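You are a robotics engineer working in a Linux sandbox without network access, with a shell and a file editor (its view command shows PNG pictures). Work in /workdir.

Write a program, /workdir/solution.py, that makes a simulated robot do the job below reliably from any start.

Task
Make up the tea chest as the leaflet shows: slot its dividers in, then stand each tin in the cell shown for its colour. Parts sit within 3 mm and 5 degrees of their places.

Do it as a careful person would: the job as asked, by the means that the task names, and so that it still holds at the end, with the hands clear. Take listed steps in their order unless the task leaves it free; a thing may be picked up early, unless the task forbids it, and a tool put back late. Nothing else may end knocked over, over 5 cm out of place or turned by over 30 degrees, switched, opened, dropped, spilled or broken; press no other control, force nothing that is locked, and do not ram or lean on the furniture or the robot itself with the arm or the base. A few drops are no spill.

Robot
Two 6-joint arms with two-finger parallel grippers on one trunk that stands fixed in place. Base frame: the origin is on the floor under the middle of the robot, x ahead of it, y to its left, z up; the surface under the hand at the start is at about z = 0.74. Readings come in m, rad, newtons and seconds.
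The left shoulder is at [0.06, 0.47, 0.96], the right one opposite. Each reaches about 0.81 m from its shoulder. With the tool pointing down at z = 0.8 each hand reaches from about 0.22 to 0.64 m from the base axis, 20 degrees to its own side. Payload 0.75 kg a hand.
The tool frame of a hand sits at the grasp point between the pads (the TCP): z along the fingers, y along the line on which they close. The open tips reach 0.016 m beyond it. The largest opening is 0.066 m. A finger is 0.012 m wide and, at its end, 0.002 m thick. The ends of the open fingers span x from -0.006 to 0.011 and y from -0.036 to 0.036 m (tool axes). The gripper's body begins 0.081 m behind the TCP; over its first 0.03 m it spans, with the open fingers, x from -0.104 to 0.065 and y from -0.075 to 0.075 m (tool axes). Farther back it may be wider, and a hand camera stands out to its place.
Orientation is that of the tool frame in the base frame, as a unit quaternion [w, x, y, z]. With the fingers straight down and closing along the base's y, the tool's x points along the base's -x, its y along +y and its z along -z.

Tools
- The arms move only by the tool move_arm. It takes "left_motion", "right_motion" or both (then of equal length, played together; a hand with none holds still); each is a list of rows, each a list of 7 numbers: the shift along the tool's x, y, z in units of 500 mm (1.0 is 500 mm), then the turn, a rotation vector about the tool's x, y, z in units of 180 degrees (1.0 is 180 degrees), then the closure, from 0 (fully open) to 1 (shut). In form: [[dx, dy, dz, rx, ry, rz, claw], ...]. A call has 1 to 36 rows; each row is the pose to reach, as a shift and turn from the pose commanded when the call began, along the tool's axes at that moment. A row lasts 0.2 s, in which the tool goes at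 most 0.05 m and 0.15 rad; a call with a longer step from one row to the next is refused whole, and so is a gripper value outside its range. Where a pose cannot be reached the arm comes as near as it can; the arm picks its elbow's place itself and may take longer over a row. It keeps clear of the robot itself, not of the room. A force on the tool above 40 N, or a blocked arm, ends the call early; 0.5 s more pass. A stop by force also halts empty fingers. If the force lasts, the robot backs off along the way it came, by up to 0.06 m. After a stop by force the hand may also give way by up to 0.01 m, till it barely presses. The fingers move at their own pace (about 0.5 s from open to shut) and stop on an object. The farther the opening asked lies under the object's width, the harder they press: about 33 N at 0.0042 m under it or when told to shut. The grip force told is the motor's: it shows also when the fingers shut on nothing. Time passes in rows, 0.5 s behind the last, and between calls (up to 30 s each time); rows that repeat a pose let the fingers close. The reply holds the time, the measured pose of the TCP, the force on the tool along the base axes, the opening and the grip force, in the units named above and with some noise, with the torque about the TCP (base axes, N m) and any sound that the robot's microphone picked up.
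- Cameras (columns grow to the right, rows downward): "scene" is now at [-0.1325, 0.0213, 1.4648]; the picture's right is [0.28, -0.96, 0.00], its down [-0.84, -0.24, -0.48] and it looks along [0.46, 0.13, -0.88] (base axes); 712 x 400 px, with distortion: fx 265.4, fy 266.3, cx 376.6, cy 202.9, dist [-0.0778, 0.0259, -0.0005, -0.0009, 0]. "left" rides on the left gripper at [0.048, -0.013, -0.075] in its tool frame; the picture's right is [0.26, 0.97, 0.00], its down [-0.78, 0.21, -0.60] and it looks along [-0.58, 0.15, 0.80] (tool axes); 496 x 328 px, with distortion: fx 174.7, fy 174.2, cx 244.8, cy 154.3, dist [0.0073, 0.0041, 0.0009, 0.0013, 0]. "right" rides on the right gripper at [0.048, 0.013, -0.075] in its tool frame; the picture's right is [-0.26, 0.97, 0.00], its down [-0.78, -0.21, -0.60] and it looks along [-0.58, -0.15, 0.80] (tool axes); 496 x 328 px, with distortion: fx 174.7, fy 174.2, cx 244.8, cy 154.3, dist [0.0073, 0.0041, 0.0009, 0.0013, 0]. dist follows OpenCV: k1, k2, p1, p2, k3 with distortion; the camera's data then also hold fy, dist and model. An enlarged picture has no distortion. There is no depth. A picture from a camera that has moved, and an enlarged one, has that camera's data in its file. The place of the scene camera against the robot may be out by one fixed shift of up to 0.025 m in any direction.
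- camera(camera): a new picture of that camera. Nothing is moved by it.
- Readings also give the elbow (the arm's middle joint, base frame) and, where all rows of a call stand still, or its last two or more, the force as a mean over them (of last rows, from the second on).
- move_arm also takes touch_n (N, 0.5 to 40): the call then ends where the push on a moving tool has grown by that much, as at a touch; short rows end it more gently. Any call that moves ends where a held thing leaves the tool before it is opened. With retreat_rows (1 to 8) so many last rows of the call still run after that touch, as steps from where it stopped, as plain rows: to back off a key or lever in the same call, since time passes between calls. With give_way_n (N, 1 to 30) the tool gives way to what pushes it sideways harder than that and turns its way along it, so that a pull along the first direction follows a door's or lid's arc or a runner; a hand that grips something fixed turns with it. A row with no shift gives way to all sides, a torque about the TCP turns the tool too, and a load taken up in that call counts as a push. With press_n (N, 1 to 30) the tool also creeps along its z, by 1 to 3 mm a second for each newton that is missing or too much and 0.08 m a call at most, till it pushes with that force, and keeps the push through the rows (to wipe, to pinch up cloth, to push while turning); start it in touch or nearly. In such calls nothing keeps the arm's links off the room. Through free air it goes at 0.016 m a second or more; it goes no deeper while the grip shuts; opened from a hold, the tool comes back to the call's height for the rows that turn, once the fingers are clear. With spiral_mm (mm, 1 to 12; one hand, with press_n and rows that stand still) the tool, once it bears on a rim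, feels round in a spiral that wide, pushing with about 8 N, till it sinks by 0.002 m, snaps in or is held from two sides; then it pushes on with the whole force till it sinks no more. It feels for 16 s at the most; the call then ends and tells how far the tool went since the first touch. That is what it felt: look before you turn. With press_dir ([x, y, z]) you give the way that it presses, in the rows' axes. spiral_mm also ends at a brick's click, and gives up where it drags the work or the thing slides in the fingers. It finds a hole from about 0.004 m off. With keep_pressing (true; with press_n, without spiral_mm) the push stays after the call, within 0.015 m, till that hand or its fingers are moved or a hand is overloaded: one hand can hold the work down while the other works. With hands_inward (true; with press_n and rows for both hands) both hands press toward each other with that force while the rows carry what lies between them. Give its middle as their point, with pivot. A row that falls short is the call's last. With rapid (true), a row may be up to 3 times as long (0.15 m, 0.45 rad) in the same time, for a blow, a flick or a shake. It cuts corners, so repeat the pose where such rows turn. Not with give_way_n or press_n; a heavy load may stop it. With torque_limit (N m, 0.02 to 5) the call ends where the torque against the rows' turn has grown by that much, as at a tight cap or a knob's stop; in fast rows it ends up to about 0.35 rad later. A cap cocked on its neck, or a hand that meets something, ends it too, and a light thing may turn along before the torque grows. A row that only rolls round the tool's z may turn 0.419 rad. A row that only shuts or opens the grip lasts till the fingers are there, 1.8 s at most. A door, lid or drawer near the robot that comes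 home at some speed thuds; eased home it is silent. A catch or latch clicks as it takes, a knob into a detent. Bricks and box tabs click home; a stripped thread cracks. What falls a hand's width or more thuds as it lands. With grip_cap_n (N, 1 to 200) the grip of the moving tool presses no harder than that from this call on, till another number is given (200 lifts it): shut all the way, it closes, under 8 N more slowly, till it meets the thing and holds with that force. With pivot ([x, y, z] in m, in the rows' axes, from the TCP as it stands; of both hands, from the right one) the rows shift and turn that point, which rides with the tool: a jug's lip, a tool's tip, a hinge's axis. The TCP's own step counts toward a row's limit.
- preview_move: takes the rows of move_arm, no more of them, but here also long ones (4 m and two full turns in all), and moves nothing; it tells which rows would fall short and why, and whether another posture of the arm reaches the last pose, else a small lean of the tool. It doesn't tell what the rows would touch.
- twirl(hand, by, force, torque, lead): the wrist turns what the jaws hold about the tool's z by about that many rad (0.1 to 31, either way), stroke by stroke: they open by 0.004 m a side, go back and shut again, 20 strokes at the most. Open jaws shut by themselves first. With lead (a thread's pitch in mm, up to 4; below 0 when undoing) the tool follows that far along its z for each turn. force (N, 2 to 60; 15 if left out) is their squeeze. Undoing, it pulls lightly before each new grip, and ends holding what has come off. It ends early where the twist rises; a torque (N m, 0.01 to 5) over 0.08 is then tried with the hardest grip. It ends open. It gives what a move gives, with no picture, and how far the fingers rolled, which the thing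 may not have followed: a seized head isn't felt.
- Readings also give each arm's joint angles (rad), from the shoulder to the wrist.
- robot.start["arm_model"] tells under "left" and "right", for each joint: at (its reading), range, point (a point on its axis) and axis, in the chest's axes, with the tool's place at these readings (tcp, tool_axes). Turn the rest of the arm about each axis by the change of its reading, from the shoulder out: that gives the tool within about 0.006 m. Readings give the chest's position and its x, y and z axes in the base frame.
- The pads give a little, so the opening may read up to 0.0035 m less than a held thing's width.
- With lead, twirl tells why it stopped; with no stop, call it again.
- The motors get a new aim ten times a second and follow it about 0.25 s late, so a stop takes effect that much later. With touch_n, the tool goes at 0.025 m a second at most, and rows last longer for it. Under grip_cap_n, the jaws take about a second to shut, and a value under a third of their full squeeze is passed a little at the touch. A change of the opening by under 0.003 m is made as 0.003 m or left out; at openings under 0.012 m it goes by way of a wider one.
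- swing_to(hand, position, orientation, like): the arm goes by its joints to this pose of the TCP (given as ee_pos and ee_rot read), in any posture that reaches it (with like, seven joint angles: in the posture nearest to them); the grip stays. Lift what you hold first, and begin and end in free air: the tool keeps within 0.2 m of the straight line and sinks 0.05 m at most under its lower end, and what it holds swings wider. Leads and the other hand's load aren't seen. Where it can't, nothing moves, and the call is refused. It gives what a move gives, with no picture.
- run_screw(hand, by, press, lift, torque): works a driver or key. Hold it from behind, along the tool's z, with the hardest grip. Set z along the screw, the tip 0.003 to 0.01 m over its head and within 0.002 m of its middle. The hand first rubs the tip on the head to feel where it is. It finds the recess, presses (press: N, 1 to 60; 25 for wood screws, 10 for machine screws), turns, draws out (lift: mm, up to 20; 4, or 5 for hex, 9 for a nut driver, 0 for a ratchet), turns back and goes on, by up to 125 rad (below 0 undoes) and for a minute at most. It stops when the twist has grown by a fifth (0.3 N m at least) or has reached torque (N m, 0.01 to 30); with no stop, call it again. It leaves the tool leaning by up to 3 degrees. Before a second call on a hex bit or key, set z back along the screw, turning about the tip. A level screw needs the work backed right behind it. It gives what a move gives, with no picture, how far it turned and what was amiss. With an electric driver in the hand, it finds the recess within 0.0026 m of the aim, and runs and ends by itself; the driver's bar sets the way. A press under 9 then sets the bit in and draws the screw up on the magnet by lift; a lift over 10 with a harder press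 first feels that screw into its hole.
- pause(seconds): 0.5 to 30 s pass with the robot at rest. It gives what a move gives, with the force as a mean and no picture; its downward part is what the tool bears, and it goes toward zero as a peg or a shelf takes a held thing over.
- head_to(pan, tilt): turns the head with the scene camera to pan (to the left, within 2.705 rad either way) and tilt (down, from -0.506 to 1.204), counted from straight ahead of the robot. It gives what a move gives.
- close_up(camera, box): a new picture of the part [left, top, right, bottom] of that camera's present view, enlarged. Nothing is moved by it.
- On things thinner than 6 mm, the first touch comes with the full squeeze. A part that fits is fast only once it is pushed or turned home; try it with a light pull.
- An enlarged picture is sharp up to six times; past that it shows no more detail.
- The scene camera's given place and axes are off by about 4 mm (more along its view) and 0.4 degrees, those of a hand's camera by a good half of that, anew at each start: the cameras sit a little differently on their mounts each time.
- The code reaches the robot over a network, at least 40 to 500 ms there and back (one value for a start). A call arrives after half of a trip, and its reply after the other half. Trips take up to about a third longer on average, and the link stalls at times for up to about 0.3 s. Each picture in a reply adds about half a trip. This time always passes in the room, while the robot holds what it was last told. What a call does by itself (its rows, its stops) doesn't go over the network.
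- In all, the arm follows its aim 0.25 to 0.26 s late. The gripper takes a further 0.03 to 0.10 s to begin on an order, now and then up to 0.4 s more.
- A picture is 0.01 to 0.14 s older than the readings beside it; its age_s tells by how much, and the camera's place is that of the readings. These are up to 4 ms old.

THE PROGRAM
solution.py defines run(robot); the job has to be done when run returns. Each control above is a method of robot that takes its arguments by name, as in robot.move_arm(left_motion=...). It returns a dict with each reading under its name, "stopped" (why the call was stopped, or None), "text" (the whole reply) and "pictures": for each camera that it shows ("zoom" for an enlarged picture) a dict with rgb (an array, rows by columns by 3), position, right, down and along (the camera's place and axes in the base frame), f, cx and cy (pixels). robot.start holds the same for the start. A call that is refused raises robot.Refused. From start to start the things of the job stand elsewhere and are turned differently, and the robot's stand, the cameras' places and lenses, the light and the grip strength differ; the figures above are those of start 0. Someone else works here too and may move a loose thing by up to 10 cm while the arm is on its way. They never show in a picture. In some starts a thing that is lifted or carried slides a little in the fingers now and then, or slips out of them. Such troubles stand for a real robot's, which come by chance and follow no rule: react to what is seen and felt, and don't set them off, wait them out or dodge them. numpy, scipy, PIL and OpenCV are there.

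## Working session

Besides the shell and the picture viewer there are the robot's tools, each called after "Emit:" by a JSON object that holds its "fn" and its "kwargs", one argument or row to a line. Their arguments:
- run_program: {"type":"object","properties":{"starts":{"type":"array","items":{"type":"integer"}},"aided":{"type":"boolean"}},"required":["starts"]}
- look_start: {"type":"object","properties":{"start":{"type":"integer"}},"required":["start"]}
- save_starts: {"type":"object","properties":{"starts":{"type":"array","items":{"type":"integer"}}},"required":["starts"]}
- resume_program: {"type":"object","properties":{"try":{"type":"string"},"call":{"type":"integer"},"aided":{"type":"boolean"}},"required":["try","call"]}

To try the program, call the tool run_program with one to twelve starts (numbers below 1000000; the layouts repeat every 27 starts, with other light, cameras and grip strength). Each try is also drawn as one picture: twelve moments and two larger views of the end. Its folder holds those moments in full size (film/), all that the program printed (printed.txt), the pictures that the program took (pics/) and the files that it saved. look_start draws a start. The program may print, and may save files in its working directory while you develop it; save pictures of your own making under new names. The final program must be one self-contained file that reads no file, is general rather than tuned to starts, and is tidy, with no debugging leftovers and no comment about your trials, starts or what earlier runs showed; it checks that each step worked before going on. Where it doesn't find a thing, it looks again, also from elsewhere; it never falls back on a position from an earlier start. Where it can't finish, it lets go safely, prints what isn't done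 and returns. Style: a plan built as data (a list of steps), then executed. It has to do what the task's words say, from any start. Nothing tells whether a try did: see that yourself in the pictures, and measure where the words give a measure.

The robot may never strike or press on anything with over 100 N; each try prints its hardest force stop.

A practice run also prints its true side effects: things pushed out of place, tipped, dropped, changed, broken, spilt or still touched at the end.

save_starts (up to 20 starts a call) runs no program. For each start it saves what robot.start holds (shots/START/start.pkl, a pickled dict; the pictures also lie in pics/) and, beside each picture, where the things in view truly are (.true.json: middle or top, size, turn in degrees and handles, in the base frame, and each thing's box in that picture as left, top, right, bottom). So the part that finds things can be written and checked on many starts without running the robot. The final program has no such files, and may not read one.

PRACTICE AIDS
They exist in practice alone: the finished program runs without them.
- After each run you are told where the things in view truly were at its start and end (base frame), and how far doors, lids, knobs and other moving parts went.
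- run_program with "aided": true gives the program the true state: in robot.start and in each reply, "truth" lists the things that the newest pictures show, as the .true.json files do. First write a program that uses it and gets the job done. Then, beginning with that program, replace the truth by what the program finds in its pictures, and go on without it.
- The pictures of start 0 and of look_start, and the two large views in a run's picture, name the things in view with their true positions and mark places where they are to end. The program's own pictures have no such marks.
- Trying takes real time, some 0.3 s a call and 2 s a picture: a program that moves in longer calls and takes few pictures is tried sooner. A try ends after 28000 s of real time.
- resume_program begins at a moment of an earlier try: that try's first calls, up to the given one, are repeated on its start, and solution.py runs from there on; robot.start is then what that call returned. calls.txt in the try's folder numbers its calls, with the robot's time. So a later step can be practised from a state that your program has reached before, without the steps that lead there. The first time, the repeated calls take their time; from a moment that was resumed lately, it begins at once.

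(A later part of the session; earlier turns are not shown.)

```bash
cd /workdir && ls && wc -l src/*.py dev/*.py && cat build.sh
```

```text
build.sh
dev
pics
runs
shots
solution.py
src
start0
   115 src/a_head.py
   208 src/b_shapes.py
   230 src/c_vision.py
   213 src/d_arm.py
   112 src/e_survey.py
   140 src/f_plan.py
   531 src/g_job.py
    46 dev/base.py
    41 dev/dbg.py
    16 dev/e1.py
    20 dev/e2.py
    25 dev/e3.py
    38 dev/e4.py
    32 dev/e5.py
    15 dev/e6.py
     5 dev/ed.py
    11 dev/ends.py
    59 dev/fingerfit.py
    91 dev/fit0.py
    31 dev/fuse.py
    28 dev/kin.py
    12 dev/mont.py
    39 dev/pl.py
    20 dev/sv.py
    27 dev/t1.py
    48 dev/t2.py
    18 dev/t3.py
    84 dev/trace.py
  2255 total
#!/bin/sh
# build.sh [extra files]: concatenates src/*.py (and dev overrides) into solution.py
cd /workdir
python - "$@" <<'P'
import glob,sys
parts=[open(f).read().strip('\n') for f in sorted(glob.glob('src/*.py'))+sys.argv[1:]]
open('solution.py','w').write('\n\n\n'.join(parts)+'\n')
P
```

```bash
cd /workdir && cat src/a_head.py src/b_shapes.py
```

```text
"""Make up the tea chest: slot the dividers in, then stand each tin in its cell."""
from collections import namedtuple
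from functools import cached_property
from itertools import product

import cv2
import numpy as np
from scipy.ndimage import gaussian_filter1d
from scipy.optimize import least_squares, linear_sum_assignment
from scipy.spatial import cKDTree
from scipy.spatial.transform import Rotation

MM = 0.001
DEG = np.pi / 180
X, Y, Z = np.eye(3)

# The parts. A part's origin is the middle of its underside; the chest's label faces its -y.
TABLE = 0.74
CHEST_L, CHEST_W, RIM, FLOOR = 0.224, 0.118, 0.0467, 0.0067
WALL, GROOVE_DEPTH, GROOVE_W, PITCH = 0.008, 0.003, 0.0048, 0.053
LONG_L, SHORT_L, BOARD_T, BOARD_H = 0.213, 0.107, 0.004, 0.040
STAND_SLOTS, STAND_FLOOR, STAND_H = (0.054, 0.018, -0.018, -0.054), 0.006, 0.018
TIN_R, LID_RING = 0.0226, 0.01925
TIN_SEAM, TIN_BAND, TIN_BRIM, TIN_H = 0.0013, 0.054, 0.0652, 0.066

# Colours of top faces, as they look beside a table top of neutral grey.
GREY, BAMBOO, WALNUT, SLATE = (1.0, 1.0, 1.0), (1.15, 0.93, 0.64), (0.62, 0.45, 0.34), (0.49, 0.49, 0.53)
GOLD, LIGHT_INK, DARK_INK = (1.2, 0.95, 0.5), (1.5, 1.5, 1.5), (0.4, 0.35, 0.3)
TIN_COLOURS = {
    "black": (0.38, 0.38, 0.38), "blue": (0.50, 0.65, 1.04), "cream": (1.38, 1.31, 1.18),
    "green": (0.56, 0.88, 0.64), "orange": (1.44, 0.84, 0.53), "purple": (0.85, 0.62, 1.05),
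    "red": (1.10, 0.54, 0.51), "yellow": (1.35, 1.10, 0.33),
}

# The hand, in its tool frame. Sections through a finger: z, least and most x, least and most y beyond the pad.
WIDEST = 0.066
PAD = np.array([3.5, 0, 12]) * MM
FINGER = np.array([
    (16, -1.3, 8.4, 0.1, 2.2), (-20, -13.9, 15.8, 3.5, 17.2), (-36, -23, 21, 3, 23), (-43, -28, 27, 3, 24),
    (-49, -30, 29, 3, 24), (-55, -27, 27, 3, 24), (-59, -22, 22, 3, 24), (-72, -22, 22, 3, 24),
]) * MM
HAND_BOXES = np.array([
    (-32, 32, -75, 75, -105, -72), (33, 66, -28, 28, -90, -60),
    (-104, -20, -25, 25, -135, -81), (-35, 35, -35, 35, -230, -105),
]) * MM


class Trouble(Exception):
    """A step did not come off as planned."""


# ---------------------------------------------------------------- geometry

def turn(vector):
    return cv2.Rodrigues(np.array(vector, float))[0]


def turn_vector(matrix):
    return Rotation.from_matrix(matrix).as_rotvec()


def unit(v):
    return v / (np.linalg.norm(v, axis=-1, keepdims=True) + 1e-12)


def wrap(angle, period=2 * np.pi):
    return (angle + period / 2) % period - period / 2


class Pose:
    """A rigid transform; a @ b composes two, a(points) maps points."""

    def __init__(self, p=(0, 0, 0), R=None):
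        self.p = np.array(p, float)
        self.R = np.eye(3) if R is None else np.array(R, float)

    def __matmul__(self, other):
        return Pose(self(other.p), self.R @ other.R)

    def __call__(self, points):
        return np.asarray(points, float) @ self.R.T + self.p

    def inv(self):
        return Pose(-self.p @ self.R, self.R.T)

    def shifted(self, by):
        return Pose(self.p + by, self.R)

    def turned(self, vector, about=None):
        about = self.p if about is None else about
        R = turn(vector)
        return Pose(about + R @ (self.p - about), R @ self.R)

    def towards(self, other, share):
        step = turn_vector(other.R @ self.R.T)
        return Pose(self.p + share * (other.p - self.p), turn(share * step) @ self.R)

    def gap(self, other):
        """Distance and angle to another pose."""
        return np.linalg.norm(other.p - self.p), np.linalg.norm(turn_vector(other.R @ self.R.T))

    @property
    def yaw(self):
        return np.arctan2(self.R[1, 0], self.R[0, 0])


def on_table(x, y, yaw=0.0, height=0.0):
    return Pose((x, y, TABLE + height), turn(Z * yaw))


def hand_axes(heading, lean=0.0):
    """Fingers down, camera looking along heading, tips leaning that way by lean."""
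    return turn(Z * heading) @ turn(-Y * lean) @ np.diag([-1.0, 1.0, -1.0])


# ---------------------------------------------------------------- shapes

# Points a millimetre apart on a shape's edges and printed lines. Ink is a line's colour (zero for an edge);
# bulge tells how far a curved surface may stand out before its outline.
Outline = namedtuple("Outline", "points directions serial ink bulge")


def ring(radius, height, count=8):
    angle = np.arange(count) * 2 * np.pi / count
    return np.c_[radius * np.cos(angle), radius * np.sin(angle), np.full(count, height)]


def beyond(excess):
    """The distance from a solid, below zero inside it, from how far a point is beyond each of its bounds."""
    return np.linalg.norm(np.maximum(excess, 0), axis=-1) + np.minimum(excess.max(-1), 0)


class Blocks:
    """A part made of boxes, each given as (x0, x1, y0, y1, z0, z1, colour)."""

    def __init__(self, boxes):
        self.spans = np.sort(np.array([b[:6] for b in boxes]).reshape(-1, 3, 2), axis=2)
        self.lo, self.hi = self.spans[..., 0], self.spans[..., 1]
        self.colours = np.array([b[6] for b in boxes])
        self.centre = (self.lo.min(0) + self.hi.max(0)) / 2
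        self.radius = np.linalg.norm(self.hi.max(0) - self.centre)
        self.corners = np.array(list(product(*zip(self.lo.min(0), self.hi.max(0)))))

    @cached_property
    def samples(self):
        found = {}
        for span in self.spans:
            for axis in range(3):
                u, v = (axis + 1) % 3, (axis + 2) % 3
                for k in range(int(np.ceil(span[axis, 0] / MM - 0.4)), int(span[axis, 1] / MM + 1000.4) - 1000):
                    for a in span[u]:
                        for b in span[v]:
                            point = np.zeros(3)
                            point[[axis, u, v]] = (k + 0.5) * MM, a, b
                            found[tuple(np.round(point, 5))] = (*point, axis, k)
        rows = np.array(list(found.values()))
        return Outline(rows[:, :3], np.eye(3)[rows[:, 3].astype(int)], rows[:, 4].astype(int),
                       np.zeros((len(rows), 3)), np.zeros(len(rows)))

    def edges(self, eye):
        return self.samples

    def hit(self, eye, rays):
        """Range, face number and colour of what each ray meets."""
        inverse = 1 / np.where(np.abs(rays) < 1e-9, 1e-9, rays)[:, None]
        a, b = (self.lo - eye) * inverse, (self.hi - eye) * inverse
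        near = np.minimum(a, b)
        entry = near.max(2)
        entry = np.where((entry < np.maximum(a, b).min(2)) & (entry > 0), entry, np.inf)
        box, row = entry.argmin(1), np.arange(len(rays))
        axis = near[row, box].argmax(1)
        plane = np.where(rays[row, axis] > 0, self.lo[box, axis], self.hi[box, axis])
        face = np.round(plane * 1e4).astype(int) * 3 + axis
        return entry[row, box], face, self.colours[box] * np.where(axis == 2, 1.0, 0.65)[:, None]

    def distance(self, points):
        return beyond(np.maximum(self.lo - points[:, None], points[:, None] - self.hi)).min(1)


class Tin:
    """A cylinder with a ring printed on its lid and a gold band round it."""

    centre = Z * TIN_H / 2
    radius = np.hypot(TIN_R, TIN_H / 2)
    corners = np.array(list(product((-TIN_R, TIN_R), (-TIN_R, TIN_R), (0, TIN_H))))

    def __init__(self, colour):
        self.colour = np.array(colour)
        self.ink = DARK_INK if colour[1] > 1 else LIGHT_INK

    def edges(self, eye):
        circle, plain = ring(1, 0, 144), (0, 0, 0)
        facing = circle @ eye - TIN_R
        curves = [(circle[facing < 0] if eye[2] > TIN_H else circle, TIN_R, TIN_BRIM, plain),
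                  (circle, TIN_R, TIN_SEAM, plain), (circle, LID_RING, TIN_H, self.ink),
                  (circle[facing > 0.4 * facing.max()], TIN_R, TIN_BAND, GOLD)]
        rows = [np.c_[arc * radius + Z * height, np.cross(Z, arc), np.tile([*ink, 0.002], (len(arc), 1))]
                for arc, radius, height, ink in curves]
        spread = np.arccos(min(1.0, TIN_R / (np.hypot(eye[0], eye[1]) + 1e-9)))
        for side in np.arctan2(eye[1], eye[0]) + np.array([-spread, spread]):
            rows.append([(TIN_R * np.cos(side), TIN_R * np.sin(side), k * MM, *Z, *plain, 0.012) for k in range(3, 64)])
        rows = np.vstack(rows)
        return Outline(rows[:, :3], rows[:, 3:6], np.arange(len(rows)), rows[:, 6:9], rows[:, 9])

    def hit(self, eye, rays):
        a = (rays[:, :2] ** 2).sum(1) + 1e-12
        b = rays[:, :2] @ eye[:2]
        root = b * b - a * (eye[:2] @ eye[:2] - TIN_R ** 2)
        half = np.sqrt(np.maximum(root, 0))
        caps = (np.array([TIN_SEAM, TIN_BRIM]) - eye[2]) / np.where(np.abs(rays[:, 2:]) < 1e-9, 1e-9, rays[:, 2:])
        side, cap = (-b - half) / a, caps.min(1)
        entry = np.maximum(side, cap)
        met = (root > 0) & (entry > 0) & (entry < np.minimum((half - b) / a, caps.max(1)))
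        lid = cap > side
        return np.where(met, entry, np.inf), lid.astype(int), self.colour * np.where(lid, 1.0, 0.75)[:, None]

    def distance(self, points):
        return beyond(np.c_[np.hypot(points[:, 0], points[:, 1]) - TIN_R, np.abs(points[:, 2] - TIN_H / 2) - TIN_H / 2])


def between(ends, gaps, width):
    """The stretches that are left of -ends..ends once gaps of that width are cut out."""
    marks = [-ends] + [g + s * width / 2 for g in sorted(gaps) for s in (-1, 1)] + [ends]
    return list(zip(marks[::2], marks[1::2]))


def chest_shape():
    a, b = CHEST_L / 2, CHEST_W / 2
    shell = WALL - GROOVE_DEPTH
    boxes = [(-a, a, -b, b, 0, FLOOR, np.multiply(BAMBOO, 0.88))]
    for s in (-1, 1):
        boxes.append((-a, a, s * b, s * (b - shell), FLOOR, RIM, BAMBOO))
        boxes.append((s * a, s * (a - shell), -b, b, FLOOR, RIM, BAMBOO))
        for x0, x1 in between(a - WALL, (-PITCH, 0, PITCH), GROOVE_W):
            boxes.append((x0, x1, s * (b - shell), s * (b - WALL), FLOOR, RIM, BAMBOO))
        for y0, y1 in between(b - shell, (0,), GROOVE_W):
            boxes.append((s * (a - shell), s * (a - WALL), y0, y1, FLOOR, RIM, BAMBOO))
    return Blocks(boxes)


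def divider_shape(length, notches, notched_half, whole_half):
    t = BOARD_T / 2
    boxes = [(-length / 2, length / 2, -t, t, *whole_half, WALNUT)]
    boxes += [(x0, x1, -t, t, *notched_half, WALNUT) for x0, x1 in between(length / 2, notches, GROOVE_W)]
    shape = Blocks(boxes)
    shape.length = length
    return shape


def stand_shape():
    boxes = [(-0.045, 0.045, -0.07, 0.07, 0, STAND_FLOOR, SLATE)]
    boxes += [(-0.045, 0.045, y0, y1, STAND_FLOOR, STAND_H, SLATE)
              for y0, y1 in between(0.07, STAND_SLOTS, 0.005)]
    return Blocks(boxes)


LOWER, UPPER = (0, BOARD_H / 2), (BOARD_H / 2, BOARD_H)
CHEST, STAND = chest_shape(), stand_shape()
LONG = divider_shape(LONG_L, (-PITCH, 0, PITCH), UPPER, LOWER)
SHORT = divider_shape(SHORT_L, (0,), LOWER, UPPER)
TINS = {name: Tin(colour) for name, colour in TIN_COLOURS.items()}

Body = namedtuple("Body", "shape pose")

# The cells as the leaflet's view from above lists them, and the dividers in their stand.
CELLS = [np.array([x, y, 0]) * PITCH for y in (0.5, -0.5) for x in (-1.5, -0.5, 0.5, 1.5)]
RACKED = [Body(shape, Pose((0, y, STAND_FLOOR))) for shape, y in zip((LONG, SHORT, SHORT, SHORT), STAND_SLOTS)]

# The robot's own base plate, and the leaflet's sheet with the foot behind it.
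PLATE = Body(Blocks([(-0.1, 0.182, -0.65, 0.65, 0.80, 0.836, SLATE)]), Pose())
SHEET = Pose(R=turn(X * 60 * DEG))
LEAFLET = Blocks([(-0.212, 0.212, 0.57 * z - 0.003, 0.19, z, z + 0.03, GREY) for z in np.arange(9) * 0.03])


def finger_sections(opening, side):
    return np.array([[(x, side * (opening / 2 + y), z) for x in (x0, x1) for y in (y0, y1)]
                     for z, x0, x1, y0, y1 in FINGER])


def box_points(box, spacing):
    """A lattice of points on a box's surface."""
    lines = [np.linspace(a, b, int((b - a) / spacing) + 2) for a, b in np.reshape(box, (3, 2))]
    points = np.stack(np.meshgrid(*lines), -1).reshape(-1, 3)
    return points[((points == box[::2]) | (points == box[1::2])).any(1)]


HAND_POINTS = np.vstack([box_points(box, 0.022) for box in HAND_BOXES])


def hand_points(opening):
    points = [HAND_POINTS]
    for side in (-1, 1):
        corners = finger_sections(opening, side)
        rings = np.vstack([np.linspace(corners[0], corners[1], 10), corners[2:]])
        points += [rings.reshape(-1, 3), (rings + rings[:, [2, 3, 0, 1]]).reshape(-1, 3) / 2]
    return np.vstack(points)


def clearance(points, bodies, enough=0.02):
    """How far the points keep from the table and the bodies, up to what is enough."""
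    least = min(enough, points[:, 2].min() - TABLE)
    for shape, pose in bodies:
        near = points[np.linalg.norm(points - pose(shape.centre), axis=1) < shape.radius + enough]
        if len(near):
            least = min(least, shape.distance(pose.inv()(near)).min())
    return least


def cast(eye, rays, bodies):
    """What each ray meets first among the bodies and the table: range, face number, colour."""
    reach = np.where(rays[:, 2] < -1e-3, (TABLE - 0.02 - eye[2]) / np.minimum(rays[:, 2], -1e-3), 9.0)
    face, colour = np.zeros(len(rays), int), np.tile(GREY, (len(rays), 1))
    for number, (shape, pose) in enumerate(bodies, 1):
        offset = pose(shape.centre) - eye
        near = np.flatnonzero(offset @ offset - (rays @ offset) ** 2 < shape.radius ** 2)
        if len(near):
            t, f, c = shape.hit(pose.inv()(eye), rays[near] @ pose.R)
            first = t < reach[near]
            index = near[first]
            reach[index], face[index], colour[index] = t[first], f[first] + number * 100000, c[first]
    return reach, face, colour
```

```bash
cd /workdir && cat src/c_vision.py
```

```text
# ---------------------------------------------------------------- pictures and model fitting

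class View:
    """A picture with its camera; mend is a correction of the camera's given pose."""

    def __init__(self, picture, mend=None):
        self.rgb = np.asarray(picture["rgb"])
        self.smooth = cv2.GaussianBlur(self.rgb.astype(np.float32), (0, 0), 0.8)
        axes = np.c_[picture["right"], picture["down"], picture["along"]]
        self.given = Pose(picture["position"], Rotation.from_matrix(axes).as_matrix())
        self.pose = self.given if mend is None else mend @ self.given
        self.f = np.array([picture["f"], picture.get("fy", picture["f"])], float)
        self.c = np.array([picture["cx"], picture["cy"]], float)
        self.dist = np.array(picture.get("dist", np.zeros(5)), float)
        self.size = np.array(self.rgb.shape[1::-1])
        self.clear = np.ones(self.rgb.shape[:2], np.uint8)

    def project(self, points):
        local = self.pose.inv()(points)
        depth = np.maximum(local[..., 2], 0.004)
        x, y = local[..., 0] / depth, local[..., 1] / depth
        k1, k2, p1, p2, _ = self.dist
        r2 = np.minimum(x * x + y * y, 4.0)
        gain = 1 + k1 * r2 + k2 * r2 * r2
        bent = [x * gain + 2 * p1 * x * y + p2 * (r2 + 2 * x * x), y * gain + p1 * (r2 + 2 * y * y) + 2 * p2 * x * y]
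        return np.stack(bent, -1) * self.f + self.c

    def sample(self, pixels, image=None):
        pixels = np.asarray(pixels, np.float32)
        flat = pixels.reshape(-1, 2)
        grid = np.resize(flat, (len(flat) // 4096 + 1, 4096, 2))
        values = cv2.remap(self.smooth if image is None else image, grid, None, cv2.INTER_LINEAR,
                           borderMode=cv2.BORDER_REPLICATE)
        return values.reshape(-1, *values.shape[2:])[:len(flat)].reshape(*pixels.shape[:-1], *values.shape[2:])

    def shows(self, pixels):
        inside = ((pixels > 2) & (pixels < self.size - 3)).all(-1)
        index = np.clip(np.round(pixels), 0, self.size - 1).astype(int)
        return inside & (self.clear[index[..., 1], index[..., 0]] > 0)

    def box(self, points):
        """The part of the picture to enlarge for these points."""
        pixels = self.project(points)
        half = self.size / 2 * np.clip((np.ptp(pixels, axis=0) / self.size).max(), 1 / 6, 1)
        middle = np.clip((pixels.min(0) + pixels.max(0)) / 2, half, self.size - half)
        return [int(edge) for edge in np.r_[middle - half, middle + half]]

    def blank(self, points, margin=0):
        """Leave the outline of these points out of the picture."""
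        hull = cv2.convexHull(np.clip(self.project(points), -8000, 8000).astype(np.int32))
        cv2.fillConvexPoly(self.clear, hull, 0)
        if margin:
            cv2.polylines(self.clear, [hull], True, 0, int(2 * margin))

    def blank_fingers(self, tool, opening, margin):
        for side in (-1, 1):
            sections = tool(finger_sections(opening, side))
            for a, b in zip(sections, sections[1:]):
                self.blank(np.vstack([a, b]), self.f[0] * margin)

    def blank_hand(self, tool, opening):
        self.blank_fingers(tool, opening, 0.008)
        for part in HAND_BOXES:
            self.blank(tool(box_points(part, 1)), self.f[0] * 0.008)


def slides(*moves):
    """Freedoms of a fit: each a likely shift, as rows of (shift, turn about the base's origin)."""
    return np.array([np.r_[move, 0, 0, 0] for move in moves])


def swivels(about, *turns):
    return np.array([np.r_[np.cross(about, vector), vector] for vector in turns])


def anywhere(about, shift, angle):
    return np.vstack([slides(*np.eye(3) * shift), swivels(about, *np.eye(3) * angle)])


def along_table(about, shift, angle):
    return np.vstack([slides(X * shift, Y * shift), swivels(about, Z * angle)])


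def twisted(pose, twist):
    return pose.turned(twist[3:]).shifted(twist[:3] + np.cross(twist[3:], pose.p))


def visible_edges(view, movers, others, spacing):
    """Points of the movers' edges and lines that stand clear in the view, with the colour step expected at each."""
    eye, parts = view.pose.p, []
    for shape, pose in movers:
        outline = shape.edges(pose.inv()(eye))
        parts.append(outline._replace(points=pose(outline.points), directions=outline.directions @ pose.R.T))
    points, directions, serial, ink, bulge = (np.concatenate(column) for column in zip(*parts))
    pixels = view.project(points)
    tangent = view.project(points + MM * directions) - pixels
    stride = np.ceil(spacing / np.maximum(np.linalg.norm(tangent, axis=1), 0.2)).astype(int)
    keep = view.shows(pixels) & (serial % stride == 0) & ((points - eye) @ view.pose.R[:, 2] > 0.02)
    points, directions, pixels, tangent, ink, bulge = (v[keep] for v in (points, directions, pixels, tangent, ink, bulge))
    printed = ink.any(1)
    if not len(points):
        return points, pixels, pixels, ink, printed
    rays, reach = unit(points - eye), np.linalg.norm(points - eye, axis=1)
    across = unit(np.cross(rays, directions))
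    normal = unit(np.c_[-tangent[:, 1], tangent[:, 0]])
    gain = ((view.project(points + 0.1 * MM * across) - pixels) * normal).sum(1) / (0.1 * MM)
    probes = points + np.array([-2.6, -0.4, 0.4, 2.6])[:, None, None] * across / gain[:, None]
    depth, face, colour = (v.reshape(4, len(points), *v.shape[1:])
                           for v in cast(eye, unit(probes - eye).reshape(-1, 3), list(movers) + list(others)))
    keep = np.where(printed, face[1] == face[2], (face[1] != face[2]) & (face[0] == face[1]) & (face[2] == face[3]))
    keep &= np.abs(np.minimum(depth[1], depth[2]) - reach) < 1.5 * MM + 4 / np.abs(gain) + bulge
    expected = np.where(printed[:, None], ink, colour[2]) - colour[1]
    return points[keep], pixels[keep], normal[keep], expected[keep], printed[keep]


def edge_profiles(view, pixels, normal, expected, printed, steps):
    """How much the picture looks like the expected edge or line at each step along the normals, from 0 to 1."""
    tangent = np.c_[normal[:, 1], -normal[:, 0]]
    line = pixels[:, None] + steps[:, None] * normal[:, None]
    colour = sum(view.sample(line + k * tangent[:, None]) for k in (-1.2, 0, 1.2)) / 3
    slope = np.gradient(colour, steps, axis=1)
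    size = np.linalg.norm(slope, axis=2)
    trust = np.minimum(np.linalg.norm(expected, axis=1) * 1.5, 0.6)[:, None]
    signed = np.einsum("nsc,nc->ns", slope, unit(expected))
    tint = np.abs(slope @ unit(np.array([1.0, 0.0, -1.0])))
    raw = np.maximum(trust * signed + (1 - trust) * size, 0) + 0.5 * tint
    shown, apart = np.einsum("nsc,nc->ns", colour, unit(expected)), int(round(2 / (steps[1] - steps[0])))
    ridge = shown - np.maximum(np.roll(shown, apart, 1), np.roll(shown, -apart, 1))
    ridge[:, :apart] = ridge[:, -apart:] = 0
    raw = np.where(printed[:, None], 0.7 * np.maximum(ridge, 0), raw)
    peak = np.zeros_like(raw, bool)
    peak[:, 1:-1] = (raw[:, 1:-1] > raw[:, :-2]) & (raw[:, 1:-1] >= raw[:, 2:])
    before, after = np.roll(raw, 1, 1), np.roll(raw, -1, 1)
    place = steps + (steps[1] - steps[0]) * np.clip(
        0.5 * (before - after) / np.minimum(before + after - 2 * raw, -1e-6), -0.5, 0.5)
    contrast = raw / (colour.mean(2) + 40)
    strength = contrast ** 2 / (contrast ** 2 + 0.055 ** 2)
    return np.where(peak & view.shows(line), strength, 0), place


class Fit(namedtuple("Fit", "move score count amounts spread")):
    """A fit's move, the share and number of edge points that show, and its freedoms' amounts and covariance."""

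    def narrow(self, freedoms):
        """What doubt is left of these freedoms, which were the fit's first ones."""
        return np.linalg.cholesky(self.spread[:len(freedoms), :len(freedoms)]).T @ freedoms


class Fitter:
    """Finds the rigid move, within given freedoms, that lays bodies' edges onto pictures."""

    def __init__(self, views, movers, freedoms, others=(), riders=()):
        self.views, self.movers, self.others, self.riders = views, movers, list(others), list(riders)
        self.about = movers[0].pose.p
        self.freedoms = np.array(freedoms, float)
        self.freedoms[:, :3] += np.cross(self.freedoms[:, 3:], self.about)

    def move(self, amounts):
        twist = amounts @ self.freedoms
        R = turn(twist[3:])
        return Pose(self.about + twist[:3] - R @ self.about, R)

    def measure(self, amounts, steps, spacing, views):
        """Edge profiles round the moved bodies, and how the freedoms shift the edges along them."""
        move = self.move(amounts)
        movers, riders = ([Body(shape, move @ pose) for shape, pose in group] for group in (self.movers, self.riders))
        parts = [(np.zeros((0, len(amounts))), np.zeros((0, len(steps))), np.zeros((0, len(steps))))]
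        for view in views:
            points, pixels, normal, *expected = visible_edges(view, movers, riders + self.others, spacing)
            if len(points):
                drift = self.freedoms[:, None, :3] + np.cross(self.freedoms[:, None, 3:], points - move(self.about))
                slope = ((view.project(points + 1e-3 * drift) - pixels) * normal).sum(2).T * 1e3
                parts.append((slope, *edge_profiles(view, pixels, normal, *expected, steps)))
        return [np.vstack(column) for column in zip(*parts)]

    def search(self, seeds, keep):
        """The most promising rough alignments, from many random beginnings."""
        count = len(self.freedoms)
        start, steps = np.zeros(count), np.arange(-40.0, 41.0)
        slope, strength, _ = self.measure(start, steps, 5.0, self.views[:1])
        if len(slope) < 12:
            return [start]
        rows = np.arange(len(slope))
        amounts = np.random.default_rng(0).standard_normal((seeds, count))
        amounts[0] = 0
        products = (slope[:, :, None] * slope[:, None]).reshape(len(slope), -1)
        for blur in (4.0, 2.2, 1.2):
            mass = gaussian_filter1d(strength ** 2, blur, axis=1, mode="constant") * blur * 2.5
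            pull = gaussian_filter1d(strength ** 2 * steps, blur, axis=1, mode="constant") * blur * 2.5 / (mass + 1e-9)
            for _ in range(6):
                index = np.clip(np.round(amounts @ slope.T + 40), 0, 80).astype(int)
                weight = mass[rows, index] / (mass[rows, index] + 0.3)
                normal = (weight @ products).reshape(seeds, count, count) + np.eye(count) * 4 * blur ** 2
                amounts = np.linalg.solve(normal, ((weight * pull[rows, index]) @ slope)[..., None])[..., 0]
        shifts = amounts @ slope.T
        score = np.minimum(mass, 1)[rows, np.clip(np.round(shifts + 40), 0, 80).astype(int)].mean(1)
        chosen = []
        for k in np.argsort(0.002 * (amounts ** 2).sum(1) - score):
            if all(np.sqrt(((shifts[k] - shifts[j]) ** 2).mean()) > 1.5 for j in chosen):
                chosen.append(k)
            if len(chosen) == keep:
                break
        return amounts[chosen]

    def refine(self, amounts, widths, views):
        count, steps = len(amounts), np.arange(-9.0, 9.1, 0.5)
        for stage in widths:
            slope, strength, place = self.measure(amounts, steps, 3.0, views)
            if len(slope) < 8:
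                return Fit(self.move(amounts), 0.0, len(slope), amounts, np.eye(count))
            rows, change = np.arange(len(slope)), np.zeros(count)
            for width in stage:
                for _ in range(3):
                    miss = place - (slope @ change)[:, None]
                    liking = strength / (1 + (miss / width) ** 2) ** 2
                    best = liking.argmax(1)
                    weight = liking[rows, best] * strength[rows, best]
                    normal = slope.T @ (slope * weight[:, None]) + np.eye(count)
                    change = np.linalg.solve(normal, slope.T @ (weight * place[rows, best]) - amounts)
            amounts = amounts + change
        score = (strength * np.exp(-0.5 * (miss / 0.9) ** 2)).max(1).mean()
        return Fit(self.move(amounts), score, len(slope), amounts, np.linalg.inv(normal))

    def run(self, seeds=150, keep=3):
        """Search in the first view, then refine in all of them."""
        starts = self.search(seeds, keep) if seeds else [np.zeros(len(self.freedoms))]
        tries = [self.refine(start, [(3, 2), (1.5, 1.2)], self.views[:1]) for start in starts]
        most = max(fit.count for fit in tries) + 1
        best = max(tries, key=lambda fit: fit.score * (fit.count / most) ** 0.5 - 0.002 * fit.amounts @ fit.amounts)
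        return self.refine(best.amounts, [(3, 2), (1.5, 1.0)], self.views)
```

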